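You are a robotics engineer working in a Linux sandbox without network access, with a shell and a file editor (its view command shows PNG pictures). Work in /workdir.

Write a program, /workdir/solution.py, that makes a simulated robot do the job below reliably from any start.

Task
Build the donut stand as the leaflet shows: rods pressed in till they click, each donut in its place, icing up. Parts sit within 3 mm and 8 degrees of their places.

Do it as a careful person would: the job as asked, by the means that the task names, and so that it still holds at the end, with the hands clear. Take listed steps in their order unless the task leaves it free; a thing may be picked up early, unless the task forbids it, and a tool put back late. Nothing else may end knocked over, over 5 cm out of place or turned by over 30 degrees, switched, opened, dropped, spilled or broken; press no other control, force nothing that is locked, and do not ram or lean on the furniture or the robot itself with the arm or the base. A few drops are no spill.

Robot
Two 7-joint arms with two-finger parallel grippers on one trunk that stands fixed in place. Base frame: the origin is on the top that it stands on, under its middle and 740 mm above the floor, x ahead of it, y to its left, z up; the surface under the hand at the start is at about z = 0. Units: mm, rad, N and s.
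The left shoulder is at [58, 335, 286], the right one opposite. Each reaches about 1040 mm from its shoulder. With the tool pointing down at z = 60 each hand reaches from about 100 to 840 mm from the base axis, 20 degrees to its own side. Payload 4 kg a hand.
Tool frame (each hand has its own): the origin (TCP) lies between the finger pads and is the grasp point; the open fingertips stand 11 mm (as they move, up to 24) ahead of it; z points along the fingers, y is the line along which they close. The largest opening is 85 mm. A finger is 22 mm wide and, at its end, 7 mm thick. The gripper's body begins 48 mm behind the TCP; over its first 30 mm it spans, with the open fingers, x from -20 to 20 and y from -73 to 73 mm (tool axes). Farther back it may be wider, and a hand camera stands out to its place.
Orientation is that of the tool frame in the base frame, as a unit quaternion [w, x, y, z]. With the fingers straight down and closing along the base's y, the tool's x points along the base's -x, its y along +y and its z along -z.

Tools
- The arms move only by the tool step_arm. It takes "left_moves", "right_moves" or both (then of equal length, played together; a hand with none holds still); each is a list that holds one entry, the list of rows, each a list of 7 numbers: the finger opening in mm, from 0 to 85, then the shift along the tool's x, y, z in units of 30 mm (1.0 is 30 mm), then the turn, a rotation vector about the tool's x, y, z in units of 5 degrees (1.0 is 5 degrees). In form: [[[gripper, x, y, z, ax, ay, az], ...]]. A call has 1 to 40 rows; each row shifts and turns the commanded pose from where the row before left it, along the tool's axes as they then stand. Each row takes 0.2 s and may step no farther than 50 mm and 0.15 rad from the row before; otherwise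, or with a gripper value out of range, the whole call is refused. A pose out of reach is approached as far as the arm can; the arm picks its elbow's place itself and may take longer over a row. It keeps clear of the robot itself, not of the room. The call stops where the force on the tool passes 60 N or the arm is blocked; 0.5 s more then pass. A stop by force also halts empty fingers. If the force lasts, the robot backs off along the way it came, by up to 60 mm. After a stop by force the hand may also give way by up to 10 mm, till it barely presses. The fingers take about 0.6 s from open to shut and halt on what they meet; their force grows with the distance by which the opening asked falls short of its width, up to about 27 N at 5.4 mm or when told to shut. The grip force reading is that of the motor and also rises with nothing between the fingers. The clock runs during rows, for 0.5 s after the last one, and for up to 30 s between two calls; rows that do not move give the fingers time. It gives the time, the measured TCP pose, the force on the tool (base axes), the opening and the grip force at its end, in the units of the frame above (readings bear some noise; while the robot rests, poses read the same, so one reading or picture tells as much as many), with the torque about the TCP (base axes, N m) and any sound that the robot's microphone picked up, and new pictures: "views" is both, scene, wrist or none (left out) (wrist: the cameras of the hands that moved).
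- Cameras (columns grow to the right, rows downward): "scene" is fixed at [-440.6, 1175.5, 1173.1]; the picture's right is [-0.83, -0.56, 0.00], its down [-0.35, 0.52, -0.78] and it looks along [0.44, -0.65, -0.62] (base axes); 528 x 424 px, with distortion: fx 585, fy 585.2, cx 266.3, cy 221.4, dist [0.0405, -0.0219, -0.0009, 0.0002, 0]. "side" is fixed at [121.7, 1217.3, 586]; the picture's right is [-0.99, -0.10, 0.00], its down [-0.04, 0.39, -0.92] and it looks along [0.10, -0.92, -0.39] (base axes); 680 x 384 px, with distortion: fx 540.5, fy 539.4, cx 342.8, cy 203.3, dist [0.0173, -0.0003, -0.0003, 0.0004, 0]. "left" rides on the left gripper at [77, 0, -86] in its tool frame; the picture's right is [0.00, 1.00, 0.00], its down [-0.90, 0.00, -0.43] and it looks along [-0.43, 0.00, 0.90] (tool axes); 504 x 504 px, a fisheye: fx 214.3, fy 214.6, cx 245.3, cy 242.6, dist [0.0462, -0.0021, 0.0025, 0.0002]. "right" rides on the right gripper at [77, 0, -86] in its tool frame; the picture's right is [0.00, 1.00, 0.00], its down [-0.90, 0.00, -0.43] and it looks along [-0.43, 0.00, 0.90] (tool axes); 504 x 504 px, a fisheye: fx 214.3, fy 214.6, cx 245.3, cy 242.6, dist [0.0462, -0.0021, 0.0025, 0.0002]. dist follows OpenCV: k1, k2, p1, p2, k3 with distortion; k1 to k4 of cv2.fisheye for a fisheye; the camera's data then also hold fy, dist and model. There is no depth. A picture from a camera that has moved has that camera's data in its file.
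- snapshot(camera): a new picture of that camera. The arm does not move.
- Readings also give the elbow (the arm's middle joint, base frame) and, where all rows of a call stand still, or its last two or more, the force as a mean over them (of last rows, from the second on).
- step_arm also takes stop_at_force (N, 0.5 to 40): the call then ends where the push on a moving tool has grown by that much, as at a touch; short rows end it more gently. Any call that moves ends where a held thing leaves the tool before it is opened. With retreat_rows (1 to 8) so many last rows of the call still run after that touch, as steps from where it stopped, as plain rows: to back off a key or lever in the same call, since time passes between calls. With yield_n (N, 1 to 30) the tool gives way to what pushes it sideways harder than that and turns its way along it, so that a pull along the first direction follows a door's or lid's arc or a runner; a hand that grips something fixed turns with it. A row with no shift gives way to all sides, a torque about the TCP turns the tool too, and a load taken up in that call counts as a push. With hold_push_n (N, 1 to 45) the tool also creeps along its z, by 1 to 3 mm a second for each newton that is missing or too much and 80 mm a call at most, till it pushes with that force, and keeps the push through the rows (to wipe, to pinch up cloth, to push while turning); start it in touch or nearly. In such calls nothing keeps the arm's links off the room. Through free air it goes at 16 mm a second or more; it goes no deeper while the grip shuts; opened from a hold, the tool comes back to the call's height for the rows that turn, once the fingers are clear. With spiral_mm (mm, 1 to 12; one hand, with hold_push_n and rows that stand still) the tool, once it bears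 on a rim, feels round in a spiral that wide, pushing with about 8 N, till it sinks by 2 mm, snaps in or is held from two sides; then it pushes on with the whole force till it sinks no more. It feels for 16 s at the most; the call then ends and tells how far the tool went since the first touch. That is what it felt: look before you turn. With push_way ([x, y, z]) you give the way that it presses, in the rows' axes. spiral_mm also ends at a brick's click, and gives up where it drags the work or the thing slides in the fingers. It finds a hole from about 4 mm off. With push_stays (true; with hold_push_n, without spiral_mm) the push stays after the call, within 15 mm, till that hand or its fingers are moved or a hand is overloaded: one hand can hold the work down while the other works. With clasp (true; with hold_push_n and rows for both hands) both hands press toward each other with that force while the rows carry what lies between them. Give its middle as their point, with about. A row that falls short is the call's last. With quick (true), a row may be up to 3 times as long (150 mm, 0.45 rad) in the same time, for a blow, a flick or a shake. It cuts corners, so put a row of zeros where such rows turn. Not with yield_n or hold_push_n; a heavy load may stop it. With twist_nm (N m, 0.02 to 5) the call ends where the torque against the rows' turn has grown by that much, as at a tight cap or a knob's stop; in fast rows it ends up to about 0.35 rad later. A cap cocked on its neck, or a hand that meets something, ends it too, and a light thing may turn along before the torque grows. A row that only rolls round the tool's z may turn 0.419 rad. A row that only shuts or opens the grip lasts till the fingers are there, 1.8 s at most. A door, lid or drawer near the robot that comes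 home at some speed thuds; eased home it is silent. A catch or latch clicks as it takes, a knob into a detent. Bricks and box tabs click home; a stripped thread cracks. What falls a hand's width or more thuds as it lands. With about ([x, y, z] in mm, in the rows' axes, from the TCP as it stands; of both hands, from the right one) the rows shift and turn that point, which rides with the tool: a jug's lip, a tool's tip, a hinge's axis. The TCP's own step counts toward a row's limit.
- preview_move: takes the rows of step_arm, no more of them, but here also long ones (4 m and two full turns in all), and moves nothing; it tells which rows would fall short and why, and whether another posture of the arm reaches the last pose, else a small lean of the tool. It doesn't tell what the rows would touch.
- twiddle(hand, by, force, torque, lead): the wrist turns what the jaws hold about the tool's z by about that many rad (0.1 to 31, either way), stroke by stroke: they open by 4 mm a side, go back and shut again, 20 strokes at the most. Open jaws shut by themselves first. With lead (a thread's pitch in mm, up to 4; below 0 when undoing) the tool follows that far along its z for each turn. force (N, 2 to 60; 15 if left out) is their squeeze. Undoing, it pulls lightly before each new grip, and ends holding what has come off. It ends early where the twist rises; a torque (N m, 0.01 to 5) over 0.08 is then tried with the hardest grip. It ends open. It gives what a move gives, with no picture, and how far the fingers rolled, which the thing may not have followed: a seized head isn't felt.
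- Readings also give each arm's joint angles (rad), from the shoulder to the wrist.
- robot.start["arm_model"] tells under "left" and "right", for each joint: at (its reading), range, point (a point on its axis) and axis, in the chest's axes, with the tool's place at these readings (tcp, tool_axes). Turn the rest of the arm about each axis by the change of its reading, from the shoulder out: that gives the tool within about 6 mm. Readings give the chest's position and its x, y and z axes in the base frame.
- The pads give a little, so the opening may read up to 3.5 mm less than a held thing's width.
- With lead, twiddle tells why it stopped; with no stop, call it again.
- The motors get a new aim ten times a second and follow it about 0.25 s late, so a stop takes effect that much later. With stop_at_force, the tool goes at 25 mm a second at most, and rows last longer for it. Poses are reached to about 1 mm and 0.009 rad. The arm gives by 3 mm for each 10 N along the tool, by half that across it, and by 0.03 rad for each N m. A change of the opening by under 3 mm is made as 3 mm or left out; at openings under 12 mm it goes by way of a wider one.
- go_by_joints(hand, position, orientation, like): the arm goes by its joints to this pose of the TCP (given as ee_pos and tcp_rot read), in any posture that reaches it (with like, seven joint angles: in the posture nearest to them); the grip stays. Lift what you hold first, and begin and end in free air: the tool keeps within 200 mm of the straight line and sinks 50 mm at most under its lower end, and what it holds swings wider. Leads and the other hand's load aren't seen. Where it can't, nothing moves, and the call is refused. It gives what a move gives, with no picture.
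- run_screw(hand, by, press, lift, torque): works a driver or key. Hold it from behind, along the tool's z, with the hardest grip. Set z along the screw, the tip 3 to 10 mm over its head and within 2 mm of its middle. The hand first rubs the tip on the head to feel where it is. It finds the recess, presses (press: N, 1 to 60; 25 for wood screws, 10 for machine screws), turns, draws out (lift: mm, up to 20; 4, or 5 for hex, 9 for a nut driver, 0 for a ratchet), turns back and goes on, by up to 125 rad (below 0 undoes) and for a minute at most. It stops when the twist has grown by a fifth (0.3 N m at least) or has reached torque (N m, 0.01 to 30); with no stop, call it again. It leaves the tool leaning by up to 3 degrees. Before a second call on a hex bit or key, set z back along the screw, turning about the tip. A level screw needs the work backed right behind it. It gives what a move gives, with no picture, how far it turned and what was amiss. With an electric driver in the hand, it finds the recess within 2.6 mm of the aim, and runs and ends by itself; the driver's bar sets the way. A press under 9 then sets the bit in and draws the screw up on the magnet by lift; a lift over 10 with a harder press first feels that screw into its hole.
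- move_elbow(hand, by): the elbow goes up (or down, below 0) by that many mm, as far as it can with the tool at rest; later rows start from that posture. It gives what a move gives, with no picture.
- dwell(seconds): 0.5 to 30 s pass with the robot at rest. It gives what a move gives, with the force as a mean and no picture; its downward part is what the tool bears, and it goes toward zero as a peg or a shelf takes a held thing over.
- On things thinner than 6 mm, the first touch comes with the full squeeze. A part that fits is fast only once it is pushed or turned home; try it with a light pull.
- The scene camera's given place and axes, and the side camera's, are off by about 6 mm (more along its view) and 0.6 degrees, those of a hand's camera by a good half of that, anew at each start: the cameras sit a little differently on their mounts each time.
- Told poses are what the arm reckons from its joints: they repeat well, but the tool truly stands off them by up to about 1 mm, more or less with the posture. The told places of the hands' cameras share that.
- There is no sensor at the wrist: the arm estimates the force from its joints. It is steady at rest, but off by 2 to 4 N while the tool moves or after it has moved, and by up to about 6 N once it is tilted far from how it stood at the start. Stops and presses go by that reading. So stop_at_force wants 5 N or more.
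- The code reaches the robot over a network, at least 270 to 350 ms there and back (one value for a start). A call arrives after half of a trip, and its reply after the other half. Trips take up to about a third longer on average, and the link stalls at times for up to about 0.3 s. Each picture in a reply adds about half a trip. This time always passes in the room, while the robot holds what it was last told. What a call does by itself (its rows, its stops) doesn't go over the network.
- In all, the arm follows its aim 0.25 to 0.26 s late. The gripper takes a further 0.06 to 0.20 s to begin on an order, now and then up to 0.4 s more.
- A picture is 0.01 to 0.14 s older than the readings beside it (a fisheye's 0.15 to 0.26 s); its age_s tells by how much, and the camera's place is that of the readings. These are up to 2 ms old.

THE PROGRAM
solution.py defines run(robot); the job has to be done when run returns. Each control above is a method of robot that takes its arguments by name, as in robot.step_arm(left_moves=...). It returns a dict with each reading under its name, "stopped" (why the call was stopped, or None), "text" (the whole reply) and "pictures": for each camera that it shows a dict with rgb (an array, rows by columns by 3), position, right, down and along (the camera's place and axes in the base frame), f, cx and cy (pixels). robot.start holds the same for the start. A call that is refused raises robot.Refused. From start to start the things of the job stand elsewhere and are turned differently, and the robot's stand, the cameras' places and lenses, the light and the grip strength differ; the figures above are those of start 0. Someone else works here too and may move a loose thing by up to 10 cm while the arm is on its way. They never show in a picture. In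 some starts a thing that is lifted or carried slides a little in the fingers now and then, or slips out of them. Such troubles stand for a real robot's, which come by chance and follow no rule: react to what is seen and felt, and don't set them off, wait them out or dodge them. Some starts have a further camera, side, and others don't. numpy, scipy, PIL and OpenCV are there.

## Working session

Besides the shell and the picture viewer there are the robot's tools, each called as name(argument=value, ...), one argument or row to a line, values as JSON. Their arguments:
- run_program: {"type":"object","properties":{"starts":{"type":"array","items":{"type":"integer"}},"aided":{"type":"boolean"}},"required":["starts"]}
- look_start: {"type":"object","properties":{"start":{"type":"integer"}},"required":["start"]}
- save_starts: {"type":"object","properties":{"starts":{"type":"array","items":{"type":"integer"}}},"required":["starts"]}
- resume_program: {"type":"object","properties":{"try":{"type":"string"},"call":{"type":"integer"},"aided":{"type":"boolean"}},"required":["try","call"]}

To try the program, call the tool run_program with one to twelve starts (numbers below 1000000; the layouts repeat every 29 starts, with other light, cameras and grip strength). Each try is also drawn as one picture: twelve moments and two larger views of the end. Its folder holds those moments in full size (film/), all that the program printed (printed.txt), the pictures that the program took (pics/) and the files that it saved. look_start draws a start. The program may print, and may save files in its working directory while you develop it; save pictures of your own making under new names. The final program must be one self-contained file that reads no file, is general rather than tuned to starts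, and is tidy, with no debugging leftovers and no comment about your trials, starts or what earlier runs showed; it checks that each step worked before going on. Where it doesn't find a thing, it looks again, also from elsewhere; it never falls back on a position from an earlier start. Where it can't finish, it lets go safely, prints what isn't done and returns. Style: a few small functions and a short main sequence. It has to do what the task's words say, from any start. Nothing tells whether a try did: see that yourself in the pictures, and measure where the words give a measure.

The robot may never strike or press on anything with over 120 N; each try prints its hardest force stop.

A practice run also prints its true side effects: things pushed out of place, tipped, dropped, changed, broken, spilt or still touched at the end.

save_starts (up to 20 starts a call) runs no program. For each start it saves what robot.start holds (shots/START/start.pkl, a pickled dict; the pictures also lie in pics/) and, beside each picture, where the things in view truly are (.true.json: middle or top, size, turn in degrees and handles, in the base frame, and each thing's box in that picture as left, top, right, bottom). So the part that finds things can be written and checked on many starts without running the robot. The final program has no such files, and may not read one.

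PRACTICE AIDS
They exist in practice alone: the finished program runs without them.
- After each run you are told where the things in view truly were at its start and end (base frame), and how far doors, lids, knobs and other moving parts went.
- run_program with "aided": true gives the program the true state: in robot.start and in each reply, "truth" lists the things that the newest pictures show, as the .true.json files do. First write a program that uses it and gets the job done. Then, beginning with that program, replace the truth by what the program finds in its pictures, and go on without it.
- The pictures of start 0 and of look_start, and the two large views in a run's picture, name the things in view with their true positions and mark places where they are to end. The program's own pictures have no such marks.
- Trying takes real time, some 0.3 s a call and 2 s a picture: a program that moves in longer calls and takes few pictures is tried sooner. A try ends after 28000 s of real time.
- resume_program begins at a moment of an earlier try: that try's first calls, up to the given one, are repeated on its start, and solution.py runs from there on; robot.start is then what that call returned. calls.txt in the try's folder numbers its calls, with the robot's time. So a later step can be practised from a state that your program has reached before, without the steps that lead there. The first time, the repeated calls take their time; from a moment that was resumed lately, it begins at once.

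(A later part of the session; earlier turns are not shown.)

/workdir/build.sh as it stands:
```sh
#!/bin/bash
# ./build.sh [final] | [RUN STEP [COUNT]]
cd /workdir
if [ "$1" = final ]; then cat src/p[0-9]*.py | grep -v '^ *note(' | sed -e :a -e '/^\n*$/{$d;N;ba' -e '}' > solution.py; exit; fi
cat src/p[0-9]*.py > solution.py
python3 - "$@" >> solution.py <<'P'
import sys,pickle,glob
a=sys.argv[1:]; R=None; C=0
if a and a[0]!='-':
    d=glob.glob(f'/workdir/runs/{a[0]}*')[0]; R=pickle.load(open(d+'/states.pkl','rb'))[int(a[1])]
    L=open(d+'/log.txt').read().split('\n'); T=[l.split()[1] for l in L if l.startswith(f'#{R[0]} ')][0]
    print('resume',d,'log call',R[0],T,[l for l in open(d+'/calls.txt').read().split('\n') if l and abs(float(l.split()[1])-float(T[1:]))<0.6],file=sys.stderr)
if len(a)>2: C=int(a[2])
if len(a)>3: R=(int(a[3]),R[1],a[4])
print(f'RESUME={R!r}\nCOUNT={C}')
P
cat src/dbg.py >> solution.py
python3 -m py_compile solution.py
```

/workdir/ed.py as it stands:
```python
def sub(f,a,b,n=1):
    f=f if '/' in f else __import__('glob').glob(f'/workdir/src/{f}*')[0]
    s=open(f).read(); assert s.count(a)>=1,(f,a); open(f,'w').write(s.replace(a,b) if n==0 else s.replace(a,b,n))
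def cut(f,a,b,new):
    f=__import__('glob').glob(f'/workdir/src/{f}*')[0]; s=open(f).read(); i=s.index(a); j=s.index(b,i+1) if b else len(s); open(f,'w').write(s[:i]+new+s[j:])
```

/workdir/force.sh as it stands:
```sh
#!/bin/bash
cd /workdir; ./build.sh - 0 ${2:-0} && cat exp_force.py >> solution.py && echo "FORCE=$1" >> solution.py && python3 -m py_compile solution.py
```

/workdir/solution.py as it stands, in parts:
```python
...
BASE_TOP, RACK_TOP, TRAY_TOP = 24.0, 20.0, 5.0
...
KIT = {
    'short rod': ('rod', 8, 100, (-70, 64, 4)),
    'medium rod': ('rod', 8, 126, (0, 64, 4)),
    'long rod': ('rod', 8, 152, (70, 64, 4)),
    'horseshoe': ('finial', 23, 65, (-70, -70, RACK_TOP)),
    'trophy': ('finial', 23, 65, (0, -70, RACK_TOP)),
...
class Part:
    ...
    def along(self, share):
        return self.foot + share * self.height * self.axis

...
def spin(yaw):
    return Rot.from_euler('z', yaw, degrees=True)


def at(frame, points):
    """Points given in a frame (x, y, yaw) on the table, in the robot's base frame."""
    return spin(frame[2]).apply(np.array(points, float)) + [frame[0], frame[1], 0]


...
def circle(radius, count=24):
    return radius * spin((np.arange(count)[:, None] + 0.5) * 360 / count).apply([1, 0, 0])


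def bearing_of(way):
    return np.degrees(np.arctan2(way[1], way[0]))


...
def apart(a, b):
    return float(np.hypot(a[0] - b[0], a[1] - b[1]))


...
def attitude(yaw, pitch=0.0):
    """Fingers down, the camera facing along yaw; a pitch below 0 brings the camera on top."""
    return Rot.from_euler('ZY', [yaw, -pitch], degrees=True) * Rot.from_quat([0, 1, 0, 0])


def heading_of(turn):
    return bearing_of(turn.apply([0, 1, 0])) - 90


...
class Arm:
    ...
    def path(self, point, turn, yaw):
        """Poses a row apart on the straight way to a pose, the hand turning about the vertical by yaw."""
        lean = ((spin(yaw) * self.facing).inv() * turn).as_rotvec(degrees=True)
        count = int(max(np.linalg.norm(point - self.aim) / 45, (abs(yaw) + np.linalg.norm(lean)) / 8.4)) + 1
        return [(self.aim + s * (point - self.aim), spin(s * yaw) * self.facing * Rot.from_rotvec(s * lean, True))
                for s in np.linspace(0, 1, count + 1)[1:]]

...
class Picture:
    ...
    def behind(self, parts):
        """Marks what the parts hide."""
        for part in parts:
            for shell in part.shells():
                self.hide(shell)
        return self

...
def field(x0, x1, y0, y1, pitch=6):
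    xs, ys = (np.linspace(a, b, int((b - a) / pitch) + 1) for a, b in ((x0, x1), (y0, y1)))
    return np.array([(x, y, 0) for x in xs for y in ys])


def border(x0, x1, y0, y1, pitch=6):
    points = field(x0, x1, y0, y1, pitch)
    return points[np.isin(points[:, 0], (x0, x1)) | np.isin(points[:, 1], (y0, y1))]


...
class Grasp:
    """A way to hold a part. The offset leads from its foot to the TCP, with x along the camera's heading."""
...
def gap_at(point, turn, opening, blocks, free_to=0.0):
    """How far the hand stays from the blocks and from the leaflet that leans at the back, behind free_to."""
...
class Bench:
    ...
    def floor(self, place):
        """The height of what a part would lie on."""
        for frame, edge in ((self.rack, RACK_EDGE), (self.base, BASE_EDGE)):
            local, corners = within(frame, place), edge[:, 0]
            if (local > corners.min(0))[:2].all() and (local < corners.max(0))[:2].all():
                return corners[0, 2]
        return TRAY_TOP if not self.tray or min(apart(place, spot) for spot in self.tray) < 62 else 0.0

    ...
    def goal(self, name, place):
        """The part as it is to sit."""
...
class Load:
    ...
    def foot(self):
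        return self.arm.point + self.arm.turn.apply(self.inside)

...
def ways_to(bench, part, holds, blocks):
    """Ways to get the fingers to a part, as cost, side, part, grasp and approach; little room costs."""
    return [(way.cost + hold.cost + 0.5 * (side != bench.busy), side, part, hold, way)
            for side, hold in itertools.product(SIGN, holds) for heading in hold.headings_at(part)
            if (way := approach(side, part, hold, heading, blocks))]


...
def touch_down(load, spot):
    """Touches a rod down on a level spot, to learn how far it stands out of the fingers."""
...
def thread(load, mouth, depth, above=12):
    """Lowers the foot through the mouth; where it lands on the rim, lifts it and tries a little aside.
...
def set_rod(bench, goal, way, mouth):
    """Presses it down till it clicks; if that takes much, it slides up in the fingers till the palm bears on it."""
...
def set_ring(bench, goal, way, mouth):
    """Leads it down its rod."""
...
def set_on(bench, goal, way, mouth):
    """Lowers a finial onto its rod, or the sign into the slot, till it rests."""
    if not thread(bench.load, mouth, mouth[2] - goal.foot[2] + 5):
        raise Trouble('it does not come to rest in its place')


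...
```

```bash
cd /workdir && cp -r src src_v11 && cat > /tmp/e1.py <<'EOF'
import sys; sys.path.insert(0,'/workdir')
from ed import sub
sub('p1', """            top = max(self.foot[2], self.along(1)[2]) + 4
            return [(*self.along(0.5)[:2], bearing_of(self.axis), apart(self.foot, self.along(0.5)), 0, self.width / 2, top)]
""", """            middle, top = self.along(0.5), max(self.foot[2], self.along(1)[2]) + 4
            return [(*middle[:2], bearing_of(self.axis), apart(self.foot, middle), 0, self.width / 2, top)]
""")
sub('p5b', """    half = KIT[name][2] / 2 - 2
    body, around, yaws = {'finial': (circle(5), circle(24), [0]),
                          'sign': (field(-30, 30, -6, 6, 3), border(-46, 46, -34, 34), range(0, 180, 10)),
                          'rod': (field(-half, half, 0, 0), field(-half, half, -10, 10, 20), range(0, 180, 2))}[KIT[name][0]]
""", """    kind, half = KIT[name][0], KIT[name][2] / 2 - 2
    body, around, yaws = {'finial': (circle(5), circle(24), [0]),
                          'sign': (field(-30, 30, -6, 6, 3), border(-46, 46, -34, 34), range(0, 180, 10)),
                          'rod': (field(-half, half, 0, 0), field(-half, half, -10, 10, 20), range(0, 180, 2))}[kind]
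""")
sub('p7', """        return [(*self.base, 144, 67, 0, BASE_TOP), (*at(self.rack, [0, -25, 0])[:2], self.rack[2], 104, 114, 0, RACK_TOP)]
""", """        x, y, _ = at(self.rack, [0, -25, 0])
        return [(*self.base, 144, 67, 0, BASE_TOP), (x, y, self.rack[2], 104, 114, 0, RACK_TOP)]
""")
sub('p9', """        behind = np.array([*(middle - back * way)[:2], max(corners[:, 2].min() - half, bench.floor(middle - back * way))])
""", """        behind = middle - back * way
        behind[2] = max(corners[:, 2].min() - half, bench.floor(behind))
""")
sub('p9', """        choices += [(cost + more, side, start, tip, way) for more, side, _, tip, way in ways_to(bench, start, tips, blocks)
                    if all(gap_at(way.low + share * push, way.turn, 0, blocks) > 1 for share in (0.3, 0.6, 1))]
""", """        for more, side, _, tip, way in ways_to(bench, start, tips, blocks):
            if all(gap_at(way.low + share * push, way.turn, 0, blocks) > 1 for share in (0.3, 0.6, 1)):
                choices.append((cost + more, side, start, tip, way))
""")
sub('p9', """    leaning, upright = (Grasp(p, [22, 0, 27] - attitude(0, p).apply(middle), donut.width, 13) for p in (pitch + 90, pitch + 52))
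""", """    leaning, upright = (Grasp(p, [22, 0, 27] - attitude(0, p).apply(middle), donut.width, 13)
                        for p in (pitch + 90, pitch + 52))
""")
sub('p8', "def set_rod(bench, goal, way, mouth):\n", "def set_rod(load, goal, mouth):\n")
sub('p8', """    load, arm = bench.load, bench.load.arm
    touch_down(load, mouth + arm""", """    arm = load.arm
    touch_down(load, mouth + arm""")
sub('p8', """def set_ring(bench, goal, way, mouth):
    \"\"\"Leads it down its rod.\"\"\"
    load, arm = bench.load, bench.load.arm
    ahead = spin(heading_of(arm.turn)).apply([1, 0, 0])
""", """def set_ring(load, goal, mouth, way):
    \"\"\"Leads it down its rod.\"\"\"
    arm = load.arm
    ahead = spin(heading_of(arm.turn)).apply([1, 0, 0])
""")
sub('p8', """def set_on(bench, goal, way, mouth):""", """def set_on(load, goal, mouth):""")
sub('p8', "    if not thread(bench.load, mouth, mouth[2] - goal.foot[2] + 5):", "    if not thread(load, mouth, mouth[2] - goal.foot[2] + 5):")
sub('p8', """    setter = set_ring if goal.is_ring else set_rod if goal.kind == 'rod' else set_on
    try:
        setter(bench, goal, way, np.array([*goal.foot[:2], level]))
""", """    setter = functools.partial(set_ring, way=way) if goal.is_ring else set_rod if goal.kind == 'rod' else set_on
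    try:
        setter(load, goal, np.array([*goal.foot[:2], level]))
""")
EOF
python3 /tmp/e1.py && ./build.sh final && python3 lint.py && grep -n "set_rod\|set_on\|set_ring" src/*.py force.sh build.sh; sed -n 325,340p solution.py
```

```text
BIG resting_place 25
unused top []
undefined set()
1743 lines
src/p8_hand.py:262:def set_rod(load, goal, mouth):
src/p8_hand.py:278:def set_ring(load, goal, mouth, way):
src/p8_hand.py:293:def set_on(load, goal, mouth):
src/p8_hand.py:334:    setter = functools.partial(set_ring, way=way) if goal.is_ring else set_rod if goal.kind == 'rod' else set_on
        return rows if fine else []

    def reaches(self, points):
        way = [point for start, end in itertools.pairwise([self.aim, *points])
               for point in np.linspace(start, end, int(np.linalg.norm(end - start) / 30) + 2)[1:]]
        return not way or bool(self.rows_through([(point, self.facing) for point in way]))

    def path(self, point, turn, yaw):
        """Poses a row apart on the straight way to a pose, the hand turning about the vertical by yaw."""
        lean = ((spin(yaw) * self.facing).inv() * turn).as_rotvec(degrees=True)
        count = int(max(np.linalg.norm(point - self.aim) / 45, (abs(yaw) + np.linalg.norm(lean)) / 8.4)) + 1
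        return [(self.aim + s * (point - self.aim), spin(s * yaw) * self.facing * Rot.from_rotvec(s * lean, True))
                for s in np.linspace(0, 1, count + 1)[1:]]

    def glide(self, point, turn, onward=()):
        """Goes straight through free air, turning the way round that winds the wrist least if the arm can."""
```

run_program(
  starts=[127,128,129,130,131,132,133,134,135,136],
)

```text
start 127: the program ran to its end; ended at 1606 s after 827 calls; force stops 0; side effects: none; picture: runs/056_start127/film.png
truly, at the start (base frame, mm): marble base middle [237.0, -30.0, 12.0], turned 34.0 degrees; oak disc middle [292.0, -250.0, 26.0], turned -101.0 degrees; strawberry ring donut middle [270.0, 353.0, 18.0], turned -121.0 degrees; vanilla ring donut middle [349.0, 363.0, 18.0], turned -74.0 degrees; chocolate ring donut middle [192.0, 342.0, 18.0], turned -27.0 degrees; horseshoe finial middle [222.0, -242.0, 52.0], turned -101.0 degrees; oak disc middle [278.0, -324.0, 26.0], turned -101.0 degrees; chocolate ring donut middle [202.0, 264.0, 18.0], turned 161.0 degrees; strawberry ring donut middle [281.0, 274.0, 18.0], turned -152.0 degrees; vanilla ring donut middle [359.0, 285.0, 18.0], turned -105.0 degrees; strawberry ring donut middle [291.0, 196.0, 18.0], turned -58.0 degrees; trophy finial middle [209.0, -311.0, 51.0], turned -101.0 degrees; oak disc middle [264.0, -398.0, 26.0], turned -101.0 degrees; vanilla ring donut middle [370.0, 207.0, 18.0], turned 130.0 degrees; chocolate ring donut middle [213.0, 185.0, 18.0], turned 177.0 degrees; rose finial middle [196.0, -380.0, 51.0], turned -101.0 degrees
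truly, at the end (base frame, mm): marble base middle [237.0, -30.0, 12.0], turned 34.0 degrees; oak disc middle [307.0, 37.0, 30.0], turned -105.0 degrees; strawberry ring donut middle [229.0, -15.0, 126.0], turned -26.0 degrees; vanilla ring donut middle [227.0, -17.0, 100.0], turned -42.0 degrees; chocolate ring donut middle [149.0, -69.0, 100.0], turned 68.0 degrees; horseshoe finial middle [150.0, -71.0, 153.0], turned 34.0 degrees; oak disc middle [228.0, -17.0, 29.0], turned -130.0 degrees; chocolate ring donut middle [308.0, 37.0, 74.0], turned -84.0 degrees; strawberry ring donut middle [228.0, -17.0, 74.0], turned -115.0 degrees; vanilla ring donut middle [149.0, -70.0, 74.0], turned -70.0 degrees; strawberry ring donut middle [151.0, -70.0, 48.0], turned 67.0 degrees; trophy finial middle [228.0, -17.0, 178.0], turned 34.0 degrees; oak disc middle [150.0, -70.0, 30.0], turned -146.0 degrees; vanilla ring donut middle [307.0, 37.0, 48.0], turned 0.0 degrees; chocolate ring donut middle [229.0, -16.0, 48.0], turned 27.0 degrees; rose finial middle [307.0, 37.0, 126.0], turned 34.0 degrees
The vanilla (left): it is not where it should be.
The donut stand is built.

start 128: the program ran to its end; ended at 1534 s after 798 calls; force stops 0; side effects: none; picture: runs/056_start128/film.png
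truly, at the start (base frame, mm): marble base middle [173.0, 93.0, 12.0], turned -86.0 degrees; oak disc middle [319.0, -179.0, 26.0], turned -110.0 degrees; strawberry ring donut middle [316.0, 472.0, 18.0], turned -127.0 degrees; vanilla ring donut middle [395.0, 474.0, 18.0], turned -80.0 degrees; chocolate ring donut middle [237.0, 470.0, 18.0], turned -33.0 degrees; horseshoe finial middle [252.0, -159.0, 52.0], turned -110.0 degrees; oak disc middle [293.0, -249.0, 26.0], turned -110.0 degrees; chocolate ring donut middle [239.0, 391.0, 18.0], turned 155.0 degrees; strawberry ring donut middle [318.0, 393.0, 18.0], turned -158.0 degrees; vanilla ring donut middle [397.0, 395.0, 18.0], turned -111.0 degrees; strawberry ring donut middle [320.0, 314.0, 18.0], turned -64.0 degrees; trophy finial middle [227.0, -225.0, 51.0], turned -110.0 degrees; oak disc middle [267.0, -319.0, 26.0], turned -110.0 degrees; vanilla ring donut middle [399.0, 316.0, 18.0], turned 124.0 degrees; chocolate ring donut middle [241.0, 312.0, 18.0], turned 171.0 degrees; rose finial middle [203.0, -291.0, 51.0], turned -110.0 degrees
truly, at the end (base frame, mm): marble base middle [173.0, 94.0, 12.0], turned -86.0 degrees; oak disc middle [197.0, 0.0, 30.0], turned -96.0 degrees; strawberry ring donut middle [189.0, 95.0, 126.0], turned -72.0 degrees; vanilla ring donut middle [189.0, 95.0, 100.0], turned 40.0 degrees; chocolate ring donut middle [183.0, 190.0, 100.0], turned -22.0 degrees; horseshoe finial middle [182.0, 189.0, 153.0], turned -86.0 degrees; oak disc middle [190.0, 94.0, 29.0], turned -170.0 degrees; chocolate ring donut middle [198.0, 0.0, 74.0], turned -150.0 degrees; strawberry ring donut middle [189.0, 94.0, 74.0], turned -125.0 degrees; vanilla ring donut middle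 [182.0, 190.0, 74.0], turned 4.0 degrees; strawberry ring donut middle [183.0, 190.0, 48.0], turned -51.0 degrees; trophy finial middle [189.0, 95.0, 178.0], turned -86.0 degrees; oak disc middle [182.0, 189.0, 30.0], turned -152.0 degrees; vanilla ring donut middle [197.0, -1.0, 48.0], turned -83.0 degrees; chocolate ring donut middle [190.0, 94.0, 48.0], turned -114.0 degrees; rose finial middle [196.0, 0.0, 126.0], turned -86.0 degrees
The donut stand is built.

start 129: the program ran to its end; ended at 1499 s after 785 calls; force stops 0; side effects: none; picture: runs/056_start129/film.png
truly, at the start (base frame, mm): marble base middle [278.0, -55.0, 12.0], turned -33.0 degrees; oak disc middle [285.0, -263.0, 26.0], turned -83.0 degrees; strawberry ring donut middle [311.0, 320.0, 18.0], turned -129.0 degrees; vanilla ring donut middle [390.0, 319.0, 18.0], turned -82.0 degrees; chocolate ring donut middle [232.0, 320.0, 18.0], turned -35.0 degrees; horseshoe finial middle [216.0, -276.0, 52.0], turned -83.0 degrees; oak disc middle [293.0, -337.0, 26.0], turned -83.0 degrees; chocolate ring donut middle [232.0, 241.0, 18.0], turned 153.0 degrees; strawberry ring donut middle [311.0, 241.0, 18.0], turned -160.0 degrees; vanilla ring donut middle [390.0, 240.0, 18.0], turned -113.0 degrees; strawberry ring donut middle [310.0, 162.0, 18.0], turned -66.0 degrees; trophy finial middle [224.0, -345.0, 51.0], turned -83.0 degrees; oak disc middle [302.0, -412.0, 26.0], turned -83.0 degrees; vanilla ring donut middle [389.0, 161.0, 18.0], turned 122.0 degrees; chocolate ring donut middle [231.0, 162.0, 18.0], turned 169.0 degrees; rose finial middle [232.0, -415.0, 51.0], turned -83.0 degrees
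truly, at the end (base frame, mm): marble base middle [278.0, -55.0, 12.0], turned -33.0 degrees; oak disc middle [206.0, 9.0, 30.0], turned -16.0 degrees; strawberry ring donut middle [287.0, -43.0, 126.0], turned 97.0 degrees; vanilla ring donut middle [288.0, -43.0, 100.0], turned 62.0 degrees; chocolate ring donut middle [207.0, 8.0, 100.0], turned 113.0 degrees; horseshoe finial middle [206.0, 9.0, 153.0], turned -32.0 degrees; oak disc middle [287.0, -43.0, 29.0], turned -136.0 degrees; chocolate ring donut middle [367.0, -93.0, 74.0], turned 176.0 degrees; strawberry ring donut middle [287.0, -42.0, 74.0], turned -112.0 degrees; vanilla ring donut middle [206.0, 7.0, 74.0], turned -164.0 degrees; strawberry ring donut middle [207.0, 8.0, 48.0], turned 117.0 degrees; trophy finial middle [286.0, -42.0, 178.0], turned -32.0 degrees; oak disc middle [367.0, -94.0, 30.0], turned -157.0 degrees; vanilla ring donut middle [367.0, -95.0, 48.0], turned -133.0 degrees; chocolate ring donut middle [287.0, -43.0, 48.0], turned -102.0 degrees; rose finial middle [367.0, -94.0, 126.0], turned -33.0 degrees
The donut stand is built.

start 130: the program ran to its end; ended at 1874 s after 977 calls; force stops 0; side effects: none; picture: runs/056_start130/film.png
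truly, at the start (base frame, mm): marble base middle [238.0, 34.0, 12.0], turned 83.0 degrees; oak disc middle [318.0, -201.0, 26.0], turned -95.0 degrees; strawberry ring donut middle [311.0, 422.0, 18.0], turned -130.0 degrees; vanilla ring donut middle [390.0, 421.0, 18.0], turned -83.0 degrees; chocolate ring donut middle [232.0, 423.0, 18.0], turned -36.0 degrees; horseshoe finial middle [247.0, -200.0, 52.0], turned -95.0 degrees; oak disc middle [311.0, -276.0, 26.0], turned -95.0 degrees; chocolate ring donut middle [231.0, 344.0, 18.0], turned 152.0 degrees; strawberry ring donut middle [310.0, 343.0, 18.0], turned -161.0 degrees; vanilla ring donut middle [389.0, 342.0, 18.0], turned -114.0 degrees; strawberry ring donut middle [310.0, 264.0, 18.0], turned -67.0 degrees; trophy finial middle [241.0, -269.0, 51.0], turned -95.0 degrees; oak disc middle [304.0, -350.0, 26.0], turned -95.0 degrees; vanilla ring donut middle [389.0, 263.0, 18.0], turned 121.0 degrees; chocolate ring donut middle [231.0, 265.0, 18.0], turned 168.0 degrees; rose finial middle [235.0, -339.0, 51.0], turned -95.0 degrees
truly, at the end (base frame, mm): marble base middle [238.0, 34.0, 12.0], turned 83.0 degrees; oak disc middle [223.0, 36.0, 29.0], turned -153.0 degrees; strawberry ring donut middle [221.0, 36.0, 126.0], turned -109.0 degrees; vanilla ring donut middle [223.0, 37.0, 100.0], turned -159.0 degrees; chocolate ring donut middle [210.0, -58.0, 100.0], turned 167.0 degrees; horseshoe finial middle [211.0, -58.0, 153.0], turned 83.0 degrees; oak disc middle [211.0, -59.0, 30.0], turned -33.0 degrees; chocolate ring donut middle [220.0, 35.0, 48.0], turned -44.0 degrees; strawberry ring donut middle [209.0, -58.0, 48.0], turned -97.0 degrees; vanilla ring donut middle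 [211.0, -58.0, 74.0], turned 34.0 degrees; strawberry ring donut middle [223.0, 35.0, 74.0], turned -43.0 degrees; trophy finial middle [223.0, 36.0, 178.0], turned 82.0 degrees; oak disc middle [235.0, 130.0, 30.0], turned -134.0 degrees; vanilla ring donut middle [234.0, 131.0, 48.0], turned -135.0 degrees; chocolate ring donut middle [234.0, 131.0, 74.0], turned -28.0 degrees; rose finial middle [234.0, 131.0, 126.0], turned 82.0 degrees
The medium rod (left): the right hand did not get to [211. -58. 162.] (out of reach).
The disc (middle): it is not where it should be.
The rose (right): it does not come to rest in its place.
The donut stand is built.

start 131: the program ran to its end; ended at 1449 s after 785 calls; force stops 0; side effects: none; picture: runs/056_start131/film.png
truly, at the start (base frame, mm): marble base middle [354.0, -359.0, 12.0], turned -88.0 degrees; oak disc middle [278.0, -616.0, 26.0], turned -104.0 degrees; strawberry ring donut middle [299.0, 23.0, 18.0], turned -128.0 degrees; vanilla ring donut middle [378.0, 25.0, 18.0], turned -81.0 degrees; chocolate ring donut middle [221.0, 22.0, 18.0], turned -34.0 degrees; horseshoe finial middle [209.0, -603.0, 52.0], turned -104.0 degrees; oak disc middle [260.0, -688.0, 26.0], turned -104.0 degrees; chocolate ring donut middle [222.0, -57.0, 18.0], turned 154.0 degrees; strawberry ring donut middle [301.0, -56.0, 18.0], turned -159.0 degrees; vanilla ring donut middle [380.0, -54.0, 18.0], turned -112.0 degrees; strawberry ring donut middle [303.0, -135.0, 18.0], turned -65.0 degrees; trophy finial middle [192.0, -671.0, 51.0], turned -104.0 degrees; oak disc middle [241.0, -761.0, 26.0], turned -104.0 degrees; vanilla ring donut middle [382.0, -133.0, 18.0], turned 123.0 degrees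; chocolate ring donut middle [224.0, -136.0, 18.0], turned 170.0 degrees; rose finial middle [174.0, -739.0, 51.0], turned -104.0 degrees
truly, at the end (base frame, mm): marble base middle [354.0, -359.0, 12.0], turned -88.0 degrees; oak disc middle [367.0, -263.0, 30.0], turned -72.0 degrees; strawberry ring donut middle [370.0, -356.0, 126.0], turned 176.0 degrees; vanilla ring donut middle [367.0, -263.0, 74.0], turned -150.0 degrees; chocolate ring donut middle [367.0, -263.0, 100.0], turned 57.0 degrees; horseshoe finial middle [366.0, -263.0, 153.0], turned -88.0 degrees; oak disc middle [373.0, -453.0, 30.0], turned 167.0 degrees; chocolate ring donut middle [373.0, -455.0, 74.0], turned -52.0 degrees; strawberry ring donut middle [370.0, -359.0, 74.0], turned 154.0 degrees; vanilla ring donut middle [370.0, -359.0, 100.0], turned 42.0 degrees; strawberry ring donut middle [368.0, -264.0, 48.0], turned 28.0 degrees; trophy finial middle [370.0, -358.0, 178.0], turned -88.0 degrees; oak disc middle [370.0, -359.0, 29.0], turned 168.0 degrees; vanilla ring donut middle [374.0, -454.0, 48.0], turned -64.0 degrees; chocolate ring donut middle [372.0, -358.0, 48.0], turned 124.0 degrees; rose finial middle [373.0, -453.0, 126.0], turned -88.0 degrees
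The donut stand is built.

start 132: the program ran to its end; ended at 1432 s after 784 calls; force stops 0; side effects: none; picture: runs/056_start132/film.png
truly, at the start (base frame, mm): marble base middle [247.0, 30.0, 12.0], turned 165.0 degrees; oak disc middle [297.0, -200.0, 26.0], turned -76.0 degrees; strawberry ring donut middle [282.0, 387.0, 18.0], turned -124.0 degrees; vanilla ring donut middle [361.0, 394.0, 18.0], turned -77.0 degrees; chocolate ring donut middle [203.0, 381.0, 18.0], turned -30.0 degrees; horseshoe finial middle [230.0, -221.0, 52.0], turned -76.0 degrees; oak disc middle [315.0, -273.0, 26.0], turned -76.0 degrees; chocolate ring donut middle [210.0, 302.0, 18.0], turned 158.0 degrees; strawberry ring donut middle [289.0, 308.0, 18.0], turned -155.0 degrees; vanilla ring donut middle [367.0, 315.0, 18.0], turned -108.0 degrees; strawberry ring donut middle [295.0, 230.0, 18.0], turned -61.0 degrees; trophy finial middle [247.0, -289.0, 51.0], turned -76.0 degrees; oak disc middle [333.0, -345.0, 26.0], turned -76.0 degrees; vanilla ring donut middle [374.0, 236.0, 18.0], turned 127.0 degrees; chocolate ring donut middle [216.0, 223.0, 18.0], turned 174.0 degrees; rose finial middle [264.0, -358.0, 51.0], turned -76.0 degrees
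truly, at the end (base frame, mm): marble base middle [247.0, 30.0, 12.0], turned 165.0 degrees; oak disc middle [334.0, -10.0, 30.0], turned 170.0 degrees; strawberry ring donut middle [244.0, 14.0, 126.0], turned -17.0 degrees; vanilla ring donut middle [243.0, 15.0, 100.0], turned -151.0 degrees; chocolate ring donut middle [336.0, -12.0, 100.0], turned 29.0 degrees; horseshoe finial middle [335.0, -10.0, 153.0], turned 165.0 degrees; oak disc middle [242.0, 15.0, 29.0], turned 80.0 degrees; chocolate ring donut middle [153.0, 40.0, 74.0], turned -137.0 degrees; strawberry ring donut middle [242.0, 15.0, 74.0], turned 11.0 degrees; vanilla ring donut middle [335.0, -11.0, 74.0], turned -85.0 degrees; strawberry ring donut middle [333.0, -10.0, 48.0], turned 42.0 degrees; trophy finial middle [243.0, 15.0, 178.0], turned 165.0 degrees; oak disc middle [150.0, 39.0, 30.0], turned -83.0 degrees; vanilla ring donut middle [153.0, 41.0, 48.0], turned -110.0 degrees; chocolate ring donut middle [243.0, 15.0, 48.0], turned -1.0 degrees; rose finial middle [151.0, 40.0, 126.0], turned 165.0 degrees
The donut stand is built.

start 133: the program ran to its end; ended at 1667 s after 886 calls; force stops 0; side effects: none; picture: runs/056_start133/film.png
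truly, at the start (base frame, mm): marble base middle [277.0, 8.0, 12.0], turned 33.0 degrees; oak disc middle [343.0, -274.0, 26.0], turned -109.0 degrees; strawberry ring donut middle [299.0, 370.0, 18.0], turned -132.0 degrees; vanilla ring donut middle [378.0, 366.0, 18.0], turned -85.0 degrees; chocolate ring donut middle [220.0, 373.0, 18.0], turned -38.0 degrees; horseshoe finial middle [275.0, -256.0, 52.0], turned -109.0 degrees; oak disc middle [318.0, -345.0, 26.0], turned -109.0 degrees; chocolate ring donut middle [216.0, 295.0, 18.0], turned 150.0 degrees; strawberry ring donut middle [295.0, 291.0, 18.0], turned -163.0 degrees; vanilla ring donut middle [374.0, 287.0, 18.0], turned -116.0 degrees; strawberry ring donut middle [292.0, 212.0, 18.0], turned -69.0 degrees; trophy finial middle [252.0, -322.0, 51.0], turned -109.0 degrees; oak disc middle [294.0, -416.0, 26.0], turned -109.0 degrees; vanilla ring donut middle [371.0, 208.0, 18.0], turned 119.0 degrees; chocolate ring donut middle [213.0, 216.0, 18.0], turned 166.0 degrees; rose finial middle [229.0, -388.0, 51.0], turned -109.0 degrees
truly, at the end (base frame, mm): marble base middle [277.0, 8.0, 12.0], turned 33.0 degrees; oak disc middle [268.0, 22.0, 29.0], turned 9.0 degrees; strawberry ring donut middle [268.0, 21.0, 126.0], turned 94.0 degrees; vanilla ring donut middle [266.0, 21.0, 100.0], turned -4.0 degrees; chocolate ring donut middle [190.0, -29.0, 100.0], turned 114.0 degrees; horseshoe finial middle [189.0, -31.0, 153.0], turned 33.0 degrees; oak disc middle [347.0, 74.0, 30.0], turned -119.0 degrees; chocolate ring donut middle [347.0, 74.0, 74.0], turned 169.0 degrees; strawberry ring donut middle [268.0, 22.0, 74.0], turned -149.0 degrees; vanilla ring donut middle [189.0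, -30.0, 74.0], turned 53.0 degrees; strawberry ring donut middle [189.0, -29.0, 48.0], turned 103.0 degrees; trophy finial middle [268.0, 21.0, 178.0], turned 34.0 degrees; oak disc middle [189.0, -30.0, 30.0], turned -12.0 degrees; vanilla ring donut middle [349.0, 75.0, 48.0], turned -7.0 degrees; chocolate ring donut middle [269.0, 23.0, 48.0], turned -2.0 degrees; rose finial middle [348.0, 74.0, 126.0], turned 38.0 degrees
The vanilla (middle): it is not where it should be.
The strawberry (middle): it slipped out of the fingers.
The donut stand is built.

start 134: the program ran to its end; ended at 1470 s after 774 calls; force stops 0; side effects: none; picture: runs/056_start134/film.png
truly, at the start (base frame, mm): marble base middle [201.0, 26.0, 12.0], turned -86.0 degrees; oak disc middle [358.0, -200.0, 26.0], turned -91.0 degrees; strawberry ring donut middle [301.0, 415.0, 18.0], turned -127.0 degrees; vanilla ring donut middle [380.0, 417.0, 18.0], turned -80.0 degrees; chocolate ring donut middle [222.0, 412.0, 18.0], turned -33.0 degrees; horseshoe finial middle [287.0, -204.0, 52.0], turned -91.0 degrees; oak disc middle [356.0, -275.0, 26.0], turned -91.0 degrees; chocolate ring donut middle [224.0, 333.0, 18.0], turned 155.0 degrees; strawberry ring donut middle [303.0, 336.0, 18.0], turned -158.0 degrees; vanilla ring donut middle [382.0, 338.0, 18.0], turned -111.0 degrees; strawberry ring donut middle [306.0, 257.0, 18.0], turned -64.0 degrees; trophy finial middle [286.0, -274.0, 51.0], turned -91.0 degrees; oak disc middle [355.0, -350.0, 26.0], turned -91.0 degrees; vanilla ring donut middle [385.0, 259.0, 18.0], turned 124.0 degrees; chocolate ring donut middle [227.0, 254.0, 18.0], turned 171.0 degrees; rose finial middle [285.0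, -344.0, 51.0], turned -91.0 degrees
truly, at the end (base frame, mm): marble base middle [201.0, 26.0, 12.0], turned -86.0 degrees; oak disc middle [218.0, 28.0, 29.0], turned -14.0 degrees; strawberry ring donut middle [217.0, 27.0, 126.0], turned -72.0 degrees; vanilla ring donut middle [218.0, 26.0, 100.0], turned -26.0 degrees; chocolate ring donut middle [210.0, 122.0, 100.0], turned -20.0 degrees; horseshoe finial middle [210.0, 122.0, 153.0], turned -86.0 degrees; oak disc middle [224.0, -68.0, 30.0], turned -57.0 degrees; chocolate ring donut middle [224.0, -68.0, 74.0], turned 167.0 degrees; strawberry ring donut middle [216.0, 27.0, 74.0], turned -143.0 degrees; vanilla ring donut middle [210.0, 121.0, 74.0], turned -61.0 degrees; strawberry ring donut middle [210.0, 122.0, 48.0], turned 49.0 degrees; trophy finial middle [217.0, 27.0, 178.0], turned -86.0 degrees; oak disc middle [210.0, 121.0, 30.0], turned -151.0 degrees; vanilla ring donut middle [224.0, -69.0, 48.0], turned -144.0 degrees; chocolate ring donut middle [217.0, 29.0, 48.0], turned -136.0 degrees; rose finial middle [224.0, -68.0, 126.0], turned -86.0 degrees
The donut stand is built.

start 135: the program ran to its end; ended at 1533 s after 795 calls; force stops 0; side effects: none; picture: runs/056_start135/film.png
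truly, at the start (base frame, mm): marble base middle [221.0, -9.0, 12.0], turned 53.0 degrees; oak disc middle [358.0, -239.0, 26.0], turned -92.0 degrees; strawberry ring donut middle [320.0, 364.0, 18.0], turned -129.0 degrees; vanilla ring donut middle [399.0, 364.0, 18.0], turned -82.0 degrees; chocolate ring donut middle [241.0, 364.0, 18.0], turned -35.0 degrees; horseshoe finial middle [288.0, -242.0, 52.0], turned -92.0 degrees; oak disc middle [356.0, -314.0, 26.0], turned -92.0 degrees; chocolate ring donut middle [241.0, 285.0, 18.0], turned 153.0 degrees; strawberry ring donut middle [320.0, 285.0, 18.0], turned -160.0 degrees; vanilla ring donut middle [399.0, 285.0, 18.0], turned -113.0 degrees; strawberry ring donut middle [320.0, 206.0, 18.0], turned -66.0 degrees; trophy finial middle [286.0, -312.0, 51.0], turned -92.0 degrees; oak disc middle [354.0, -389.0, 26.0], turned -92.0 degrees; vanilla ring donut middle [399.0, 206.0, 18.0], turned 122.0 degrees; chocolate ring donut middle [241.0, 206.0, 18.0], turned 169.0 degrees; rose finial middle [284.0, -382.0, 51.0], turned -92.0 degrees
truly, at the end (base frame, mm): marble base middle [221.0, -9.0, 12.0], turned 53.0 degrees; oak disc middle [150.0, -74.0, 30.0], turned -159.0 degrees; strawberry ring donut middle [207.0, 1.0, 126.0], turned -118.0 degrees; vanilla ring donut middle [208.0, 0.0, 100.0], turned 69.0 degrees; chocolate ring donut middle [152.0, -75.0, 100.0], turned 17.0 degrees; horseshoe finial middle [151.0, -75.0, 153.0], turned 53.0 degrees; oak disc middle [208.0, 1.0, 29.0], turned 98.0 degrees; chocolate ring donut middle [266.0, 76.0, 74.0], turned -155.0 degrees; strawberry ring donut middle [207.0, 1.0, 74.0], turned -127.0 degrees; vanilla ring donut middle [149.0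, -74.0, 74.0], turned 39.0 degrees; strawberry ring donut middle [151.0, -72.0, 48.0], turned 86.0 degrees; trophy finial middle [208.0, 0.0, 178.0], turned 53.0 degrees; oak disc middle [266.0, 76.0, 30.0], turned -139.0 degrees; vanilla ring donut middle [265.0, 76.0, 48.0], turned -107.0 degrees; chocolate ring donut middle [207.0, 1.0, 48.0], turned 1.0 degrees; rose finial middle [266.0, 77.0, 126.0], turned 52.0 degrees
The donut stand is built.

start 136: the program ran to its end; ended at 1519 s after 796 calls; force stops 0; side effects: none; picture: runs/056_start136/film.png
truly, at the start (base frame, mm): marble base middle [324.0, -117.0, 12.0], turned -81.0 degrees; oak disc middle [342.0, -360.0, 26.0], turned -88.0 degrees; strawberry ring donut middle [308.0, 271.0, 18.0], turned -128.0 degrees; vanilla ring donut middle [387.0, 272.0, 18.0], turned -81.0 degrees; chocolate ring donut middle [229.0, 271.0, 18.0], turned -34.0 degrees; horseshoe finial middle [272.0, -367.0, 52.0], turned -88.0 degrees; oak disc middle [345.0, -435.0, 26.0], turned -88.0 degrees; chocolate ring donut middle [230.0, 192.0, 18.0], turned 154.0 degrees; strawberry ring donut middle [309.0, 192.0, 18.0], turned -159.0 degrees; vanilla ring donut middle [388.0, 193.0, 18.0], turned -112.0 degrees; strawberry ring donut middle [310.0, 113.0, 18.0], turned -65.0 degrees; trophy finial middle [275.0, -437.0, 51.0], turned -88.0 degrees; oak disc middle [347.0, -510.0, 26.0], turned -88.0 degrees; vanilla ring donut middle [389.0, 114.0, 18.0], turned 123.0 degrees; chocolate ring donut middle [231.0, 113.0, 18.0], turned 170.0 degrees; rose finial middle [277.0, -508.0, 51.0], turned -88.0 degrees
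truly, at the end (base frame, mm): marble base middle [324.0, -117.0, 12.0], turned -81.0 degrees; oak disc middle [325.0, -20.0, 30.0], turned -28.0 degrees; strawberry ring donut middle [340.0, -114.0, 126.0], turned -109.0 degrees; vanilla ring donut middle [338.0, -115.0, 100.0], turned 35.0 degrees; chocolate ring donut middle [325.0, -19.0, 100.0], turned 123.0 degrees; horseshoe finial middle [324.0, -20.0, 153.0], turned -81.0 degrees; oak disc middle [340.0, -114.0, 29.0], turned -31.0 degrees; chocolate ring donut middle [338.0, -115.0, 48.0], turned -167.0 degrees; strawberry ring donut middle [323.0, -21.0, 48.0], turned 0.0 degrees; vanilla ring donut middle [355.0, -208.0, 48.0], turned -51.0 degrees; strawberry ring donut middle [339.0, -115.0, 74.0], turned 92.0 degrees; trophy finial middle [339.0, -114.0, 178.0], turned -81.0 degrees; oak disc middle [355.0, -208.0, 30.0], turned -169.0 degrees; vanilla ring donut middle [326.0, -20.0, 74.0], turned 60.0 degrees; chocolate ring donut middle [356.0, -210.0, 74.0], turned -52.0 degrees; rose finial middle [355.0, -208.0, 126.0], turned -81.0 degrees
The donut stand is built.
```

```bash
cd /workdir && cp solution.py solution_056.py && cp -r src src_v12 && ls runs/056_start135 runs/056_start135/film | head -50; cat tr.py; ls runs/056_start135/pics | tail -5
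```

```text
runs/056_start135:
calls.txt
film
film.png
pics
printed.txt
solution.py

runs/056_start135/film:
00_0s.png
01_44s.png
02_86s.png
03_170s.png
04_264s.png
05_372s.png
06_476s.png
07_682s.png
08_935s.png
09_1228s.png
10_1361s.png
11_1533s.png
import glob,re,sys
for f in sorted(glob.glob(f'/workdir/runs/{sys.argv[1]}*/log.txt')):
    L=open(f).read().split('\n'); step=None; out=[]; n=0; tg=0; felt=[]; extra=0
    for l in L:
        if ' STEP ' in l: step=' '.join(l.split()[3:]); n+=1
        if ' grip ' in l: tg=float(l.split()[1][1:])
        if ' felt ' in l and l.split()[3]!='49': felt.append(l.split()[3])
        if ' tried ' in l and '[0.00 0.00 0.00]' not in l: extra+=1
        if 'TROUBLE' in l: out.append(f"\n    {l.split()[0]} [{step}:{l.split('TROUBLE')[1][:60]} +{float(l.split()[1][1:])-tg:.0f}s]")
        elif 'thud' in l: out.append(f"\n    {l.split()[0]} thud ({step})")
    print(f.split('/')[3],n,'regrips',felt,'extra tries',extra,''.join(out[:12]))
804_left.png
818_left.json
818_left.png
835_left.json
835_left.png
```

View /workdir/runs/056_start135/film.png

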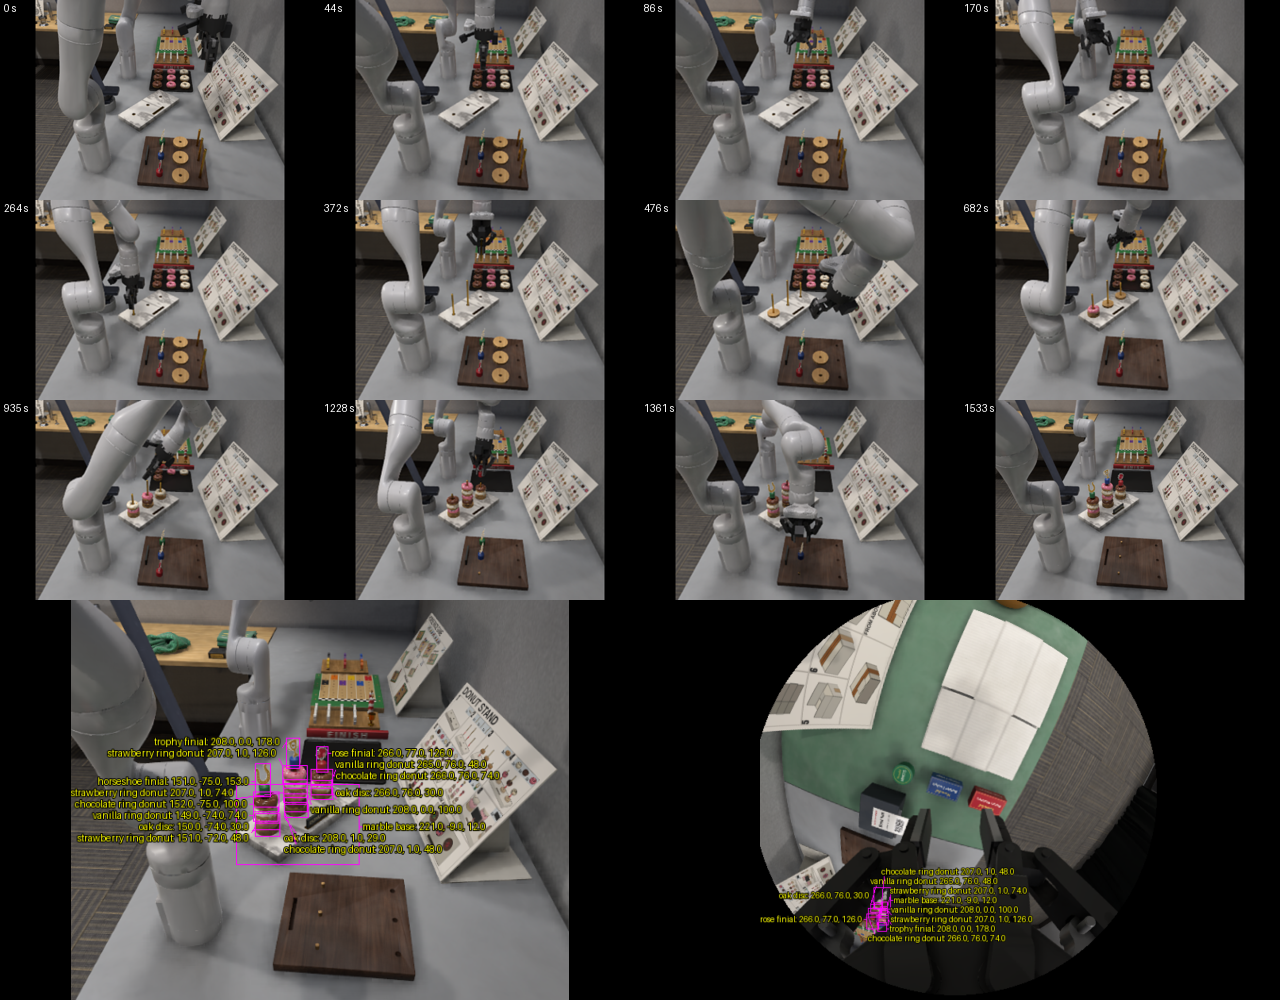

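```bash
cd /workdir && cat > ev56.py <<'EOF'
import numpy as np
D={
127:"b 237 -30 12 34;d 307 37 30 -105;s 229 -15 126 -26;v 227 -17 100 -42;c 149 -69 100 68;H 150 -71 153 34;d 228 -17 29 -130;c 308 37 74 -84;s 228 -17 74 -115;v 149 -70 74 -70;s 151 -70 48 67;T 228 -17 178 34;d 150 -70 30 -146;v 307 37 48 0;c 229 -16 48 27;R 307 37 126 34",
128:"b 173 94 12 -86;d 197 0 30 -96;s 189 95 126 -72;v 189 95 100 40;c 183 190 100 -22;H 182 189 153 -86;d 190 94 29 -170;c 198 0 74 -150;s 189 94 74 -125;v 182 190 74 4;s 183 190 48 -51;T 189 95 178 -86;d 182 189 30 -152;v 197 -1 48 -83;c 190 94 48 -114;R 196 0 126 -86",
129:"b 278 -55 12 -33;d 206 9 30 -16;s 287 -43 126 97;v 288 -43 100 62;c 207 8 100 113;H 206 9 153 -32;d 287 -43 29 -136;c 367 -93 74 176;s 287 -42 74 -112;v 206 7 74 -164;s 207 8 48 117;T 286 -42 178 -32;d 367 -94 30 -157;v 367 -95 48 -133;c 287 -43 48 -102;R 367 -94 126 -33",
130:"b 238 34 12 83;d 223 36 29 -153;s 221 36 126 -109;v 223 37 100 -159;c 210 -58 100 167;H 211 -58 153 83;d 211 -59 30 -33;c 220 35 48 -44;s 209 -58 48 -97;v 211 -58 74 34;s 223 35 74 -43;T 223 36 178 82;d 235 130 30 -134;v 234 131 48 -135;c 234 131 74 -28;R 234 131 126 82",
131:"b 354 -359 12 -88;d 367 -263 30 -72;s 370 -356 126 176;v 367 -263 74 -150;c 367 -263 100 57;H 366 -263 153 -88;d 373 -453 30 167;c 373 -455 74 -52;s 370 -359 74 154;v 370 -359 100 42;s 368 -264 48 28;T 370 -358 178 -88;d 370 -359 29 168;v 374 -454 48 -64;c 372 -358 48 124;R 373 -453 126 -88",
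132:"b 247 30 12 165;d 334 -10 30 170;s 244 14 126 -17;v 243 15 100 -151;c 336 -12 100 29;H 335 -10 153 165;d 242 15 29 80;c 153 40 74 -137;s 242 15 74 11;v 335 -11 74 -85;s 333 -10 48 42;T 243 15 178 165;d 150 39 30 -83;v 153 41 48 -110;c 243 15 48 -1;R 151 40 126 165",
133:"b 277 8 12 33;d 268 22 29 9;s 268 21 126 94;v 266 21 100 -4;c 190 -29 100 114;H 189 -31 153 33;d 347 74 30 -119;c 347 74 74 169;s 268 22 74 -149;v 189 -30 74 53;s 189 -29 48 103;T 268 21 178 34;d 189 -30 30 -12;v 349 75 48 -7;c 269 23 48 -2;R 348 74 126 38",
134:"b 201 26 12 -86;d 218 28 29 -14;s 217 27 126 -72;v 218 26 100 -26;c 210 122 100 -20;H 210 122 153 -86;d 224 -68 30 -57;c 224 -68 74 167;s 216 27 74 -143;v 210 121 74 -61;s 210 122 48 49;T 217 27 178 -86;d 210 121 30 -151;v 224 -69 48 -144;c 217 29 48 -136;R 224 -68 126 -86",
135:"b 221 -9 12 53;d 150 -74 30 -159;s 207 1 126 -118;v 208 0 100 69;c 152 -75 100 17;H 151 -75 153 53;d 208 1 29 98;c 266 76 74 -155;s 207 1 74 -127;v 149 -74 74 39;s 151 -72 48 86;T 208 0 178 53;d 266 76 30 -139;v 265 76 48 -107;c 207 1 48 1;R 266 77 126 52",
136:"b 324 -117 12 -81;d 325 -20 30 -28;s 340 -114 126 -109;v 338 -115 100 35;c 325 -19 100 123;H 324 -20 153 -81;d 340 -114 29 -31;c 338 -115 48 -167;s 323 -21 48 0;v 355 -208 48 -51;s 339 -115 74 92;T 339 -114 178 -81;d 355 -208 30 -169;v 326 -20 74 60;c 356 -210 74 -52;R 355 -208 126 -81"}
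want={0:'dsvcH',1:'dcsvsT',2:'dvcR'}
def ev(D):
  allo=[]
  for k,s in D.items():
    P=[(t.split()[0],*map(float,t.split()[1:])) for t in s.split(';')]
    b=P[0]; P=P[1:]
    loc=np.array([[-95,16],[0,16],[95,16]])
    def bushes(x):
        a=np.radians(x[2]); R=np.array([[np.cos(a),-np.sin(a)],[np.sin(a),np.cos(a)]]); return loc@R.T+x[:2]
    B=bushes(np.array([b[1],b[2],b[4]]))
    idx=[np.linalg.norm(B-p[1:3],axis=1).argmin() for p in P]
    from scipy.optimize import least_squares
    x0=np.array([b[1],b[2],b[4]])
    x=least_squares(lambda x:np.concatenate([x-x0]+[(bushes(x)[i]-p[1:3])*(0.8 if p[0] in 'HTR' else 0.3) for i,p in zip(idx,P) if p[0] in 'HTRd']),x0).x
    B=bushes(x)
    order=[''.join(p[0] for p in sorted([p for i,p in zip(idx,P) if i==j],key=lambda p:p[3])) for j in range(3)]
    off=[(round(float(np.linalg.norm(B[i]-p[1:3])),1),p[0],p[3]) for i,p in zip(idx,P)]
    allo+=[o for o in off if o[1] in 'svc']
    print(k,order==list(want.values()),'worst',sorted(off)[::-1][:3],'finial yaw',[p[4]-b[4] for p in P if p[0] in 'HTR'])
  o=np.array([a[0] for a in allo]); print(np.histogram(o,np.arange(0,3.6,0.5)))
if __name__=='__main__': ev(D)
EOF
python3 ev56.py; python3 - <<'EOF'
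from PIL import Image
import glob
ims=[]
for k in range(127,137):
    f=sorted(glob.glob(f'/workdir/runs/056_start{k}/film/11_*'))[0]
    im=Image.open(f); print(k,im.size)
EOF
```

```text
127 True worst [(2.1, 's', 126.0), (1.8, 'c', 100.0), (1.4, 'c', 74.0)] finial yaw [0.0, 0.0, 0.0]
128 True worst [(2.0, 'c', 74.0), (1.5, 'v', 48.0), (1.2, 'd', 29.0)] finial yaw [0.0, 0.0, 0.0]
129 True worst [(2.3, 'v', 74.0), (1.8, 'v', 100.0), (1.7, 'v', 48.0)] finial yaw [1.0, 1.0, 0.0]
130 True worst [(2.8, 'c', 48.0), (2.0, 's', 48.0), (1.5, 's', 126.0)] finial yaw [0.0, -1.0, -1.0]
131 True worst [(2.2, 's', 126.0), (2.2, 'c', 48.0), (1.9, 'c', 74.0)] finial yaw [0.0, 0.0, 0.0]
132 True worst [(2.5, 'c', 100.0), (2.3, 'v', 48.0), (1.9, 'c', 74.0)] finial yaw [0.0, 0.0, 0.0]
133 True worst [(2.3, 'v', 100.0), (2.1, 'c', 100.0), (1.9, 'v', 48.0)] finial yaw [0.0, 1.0, 5.0]
134 True worst [(1.9, 'c', 48.0), (1.4, 'v', 100.0), (1.4, 'd', 29.0)] finial yaw [0.0, 0.0, 0.0]
135 True worst [(3.0, 's', 48.0), (2.2, 'v', 74.0), (1.4, 'd', 30.0)] finial yaw [0.0, 0.0, -1.0]
136 True worst [(2.4, 'c', 74.0), (1.8, 'v', 100.0), (1.8, 'v', 74.0)] finial yaw [0.0, 0.0, 0.0]
(array([11, 21, 27, 17, 11,  2,  1]), array([0. , 0.5, 1. , 1.5, 2. , 2.5, 3. , 3.5]))
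127 (640, 400)
128 (640, 400)
129 (640, 400)
130 (640, 400)
131 (640, 400)
132 (640, 400)
133 (640, 400)
134 (640, 400)
135 (640, 400)
136 (640, 400)
```

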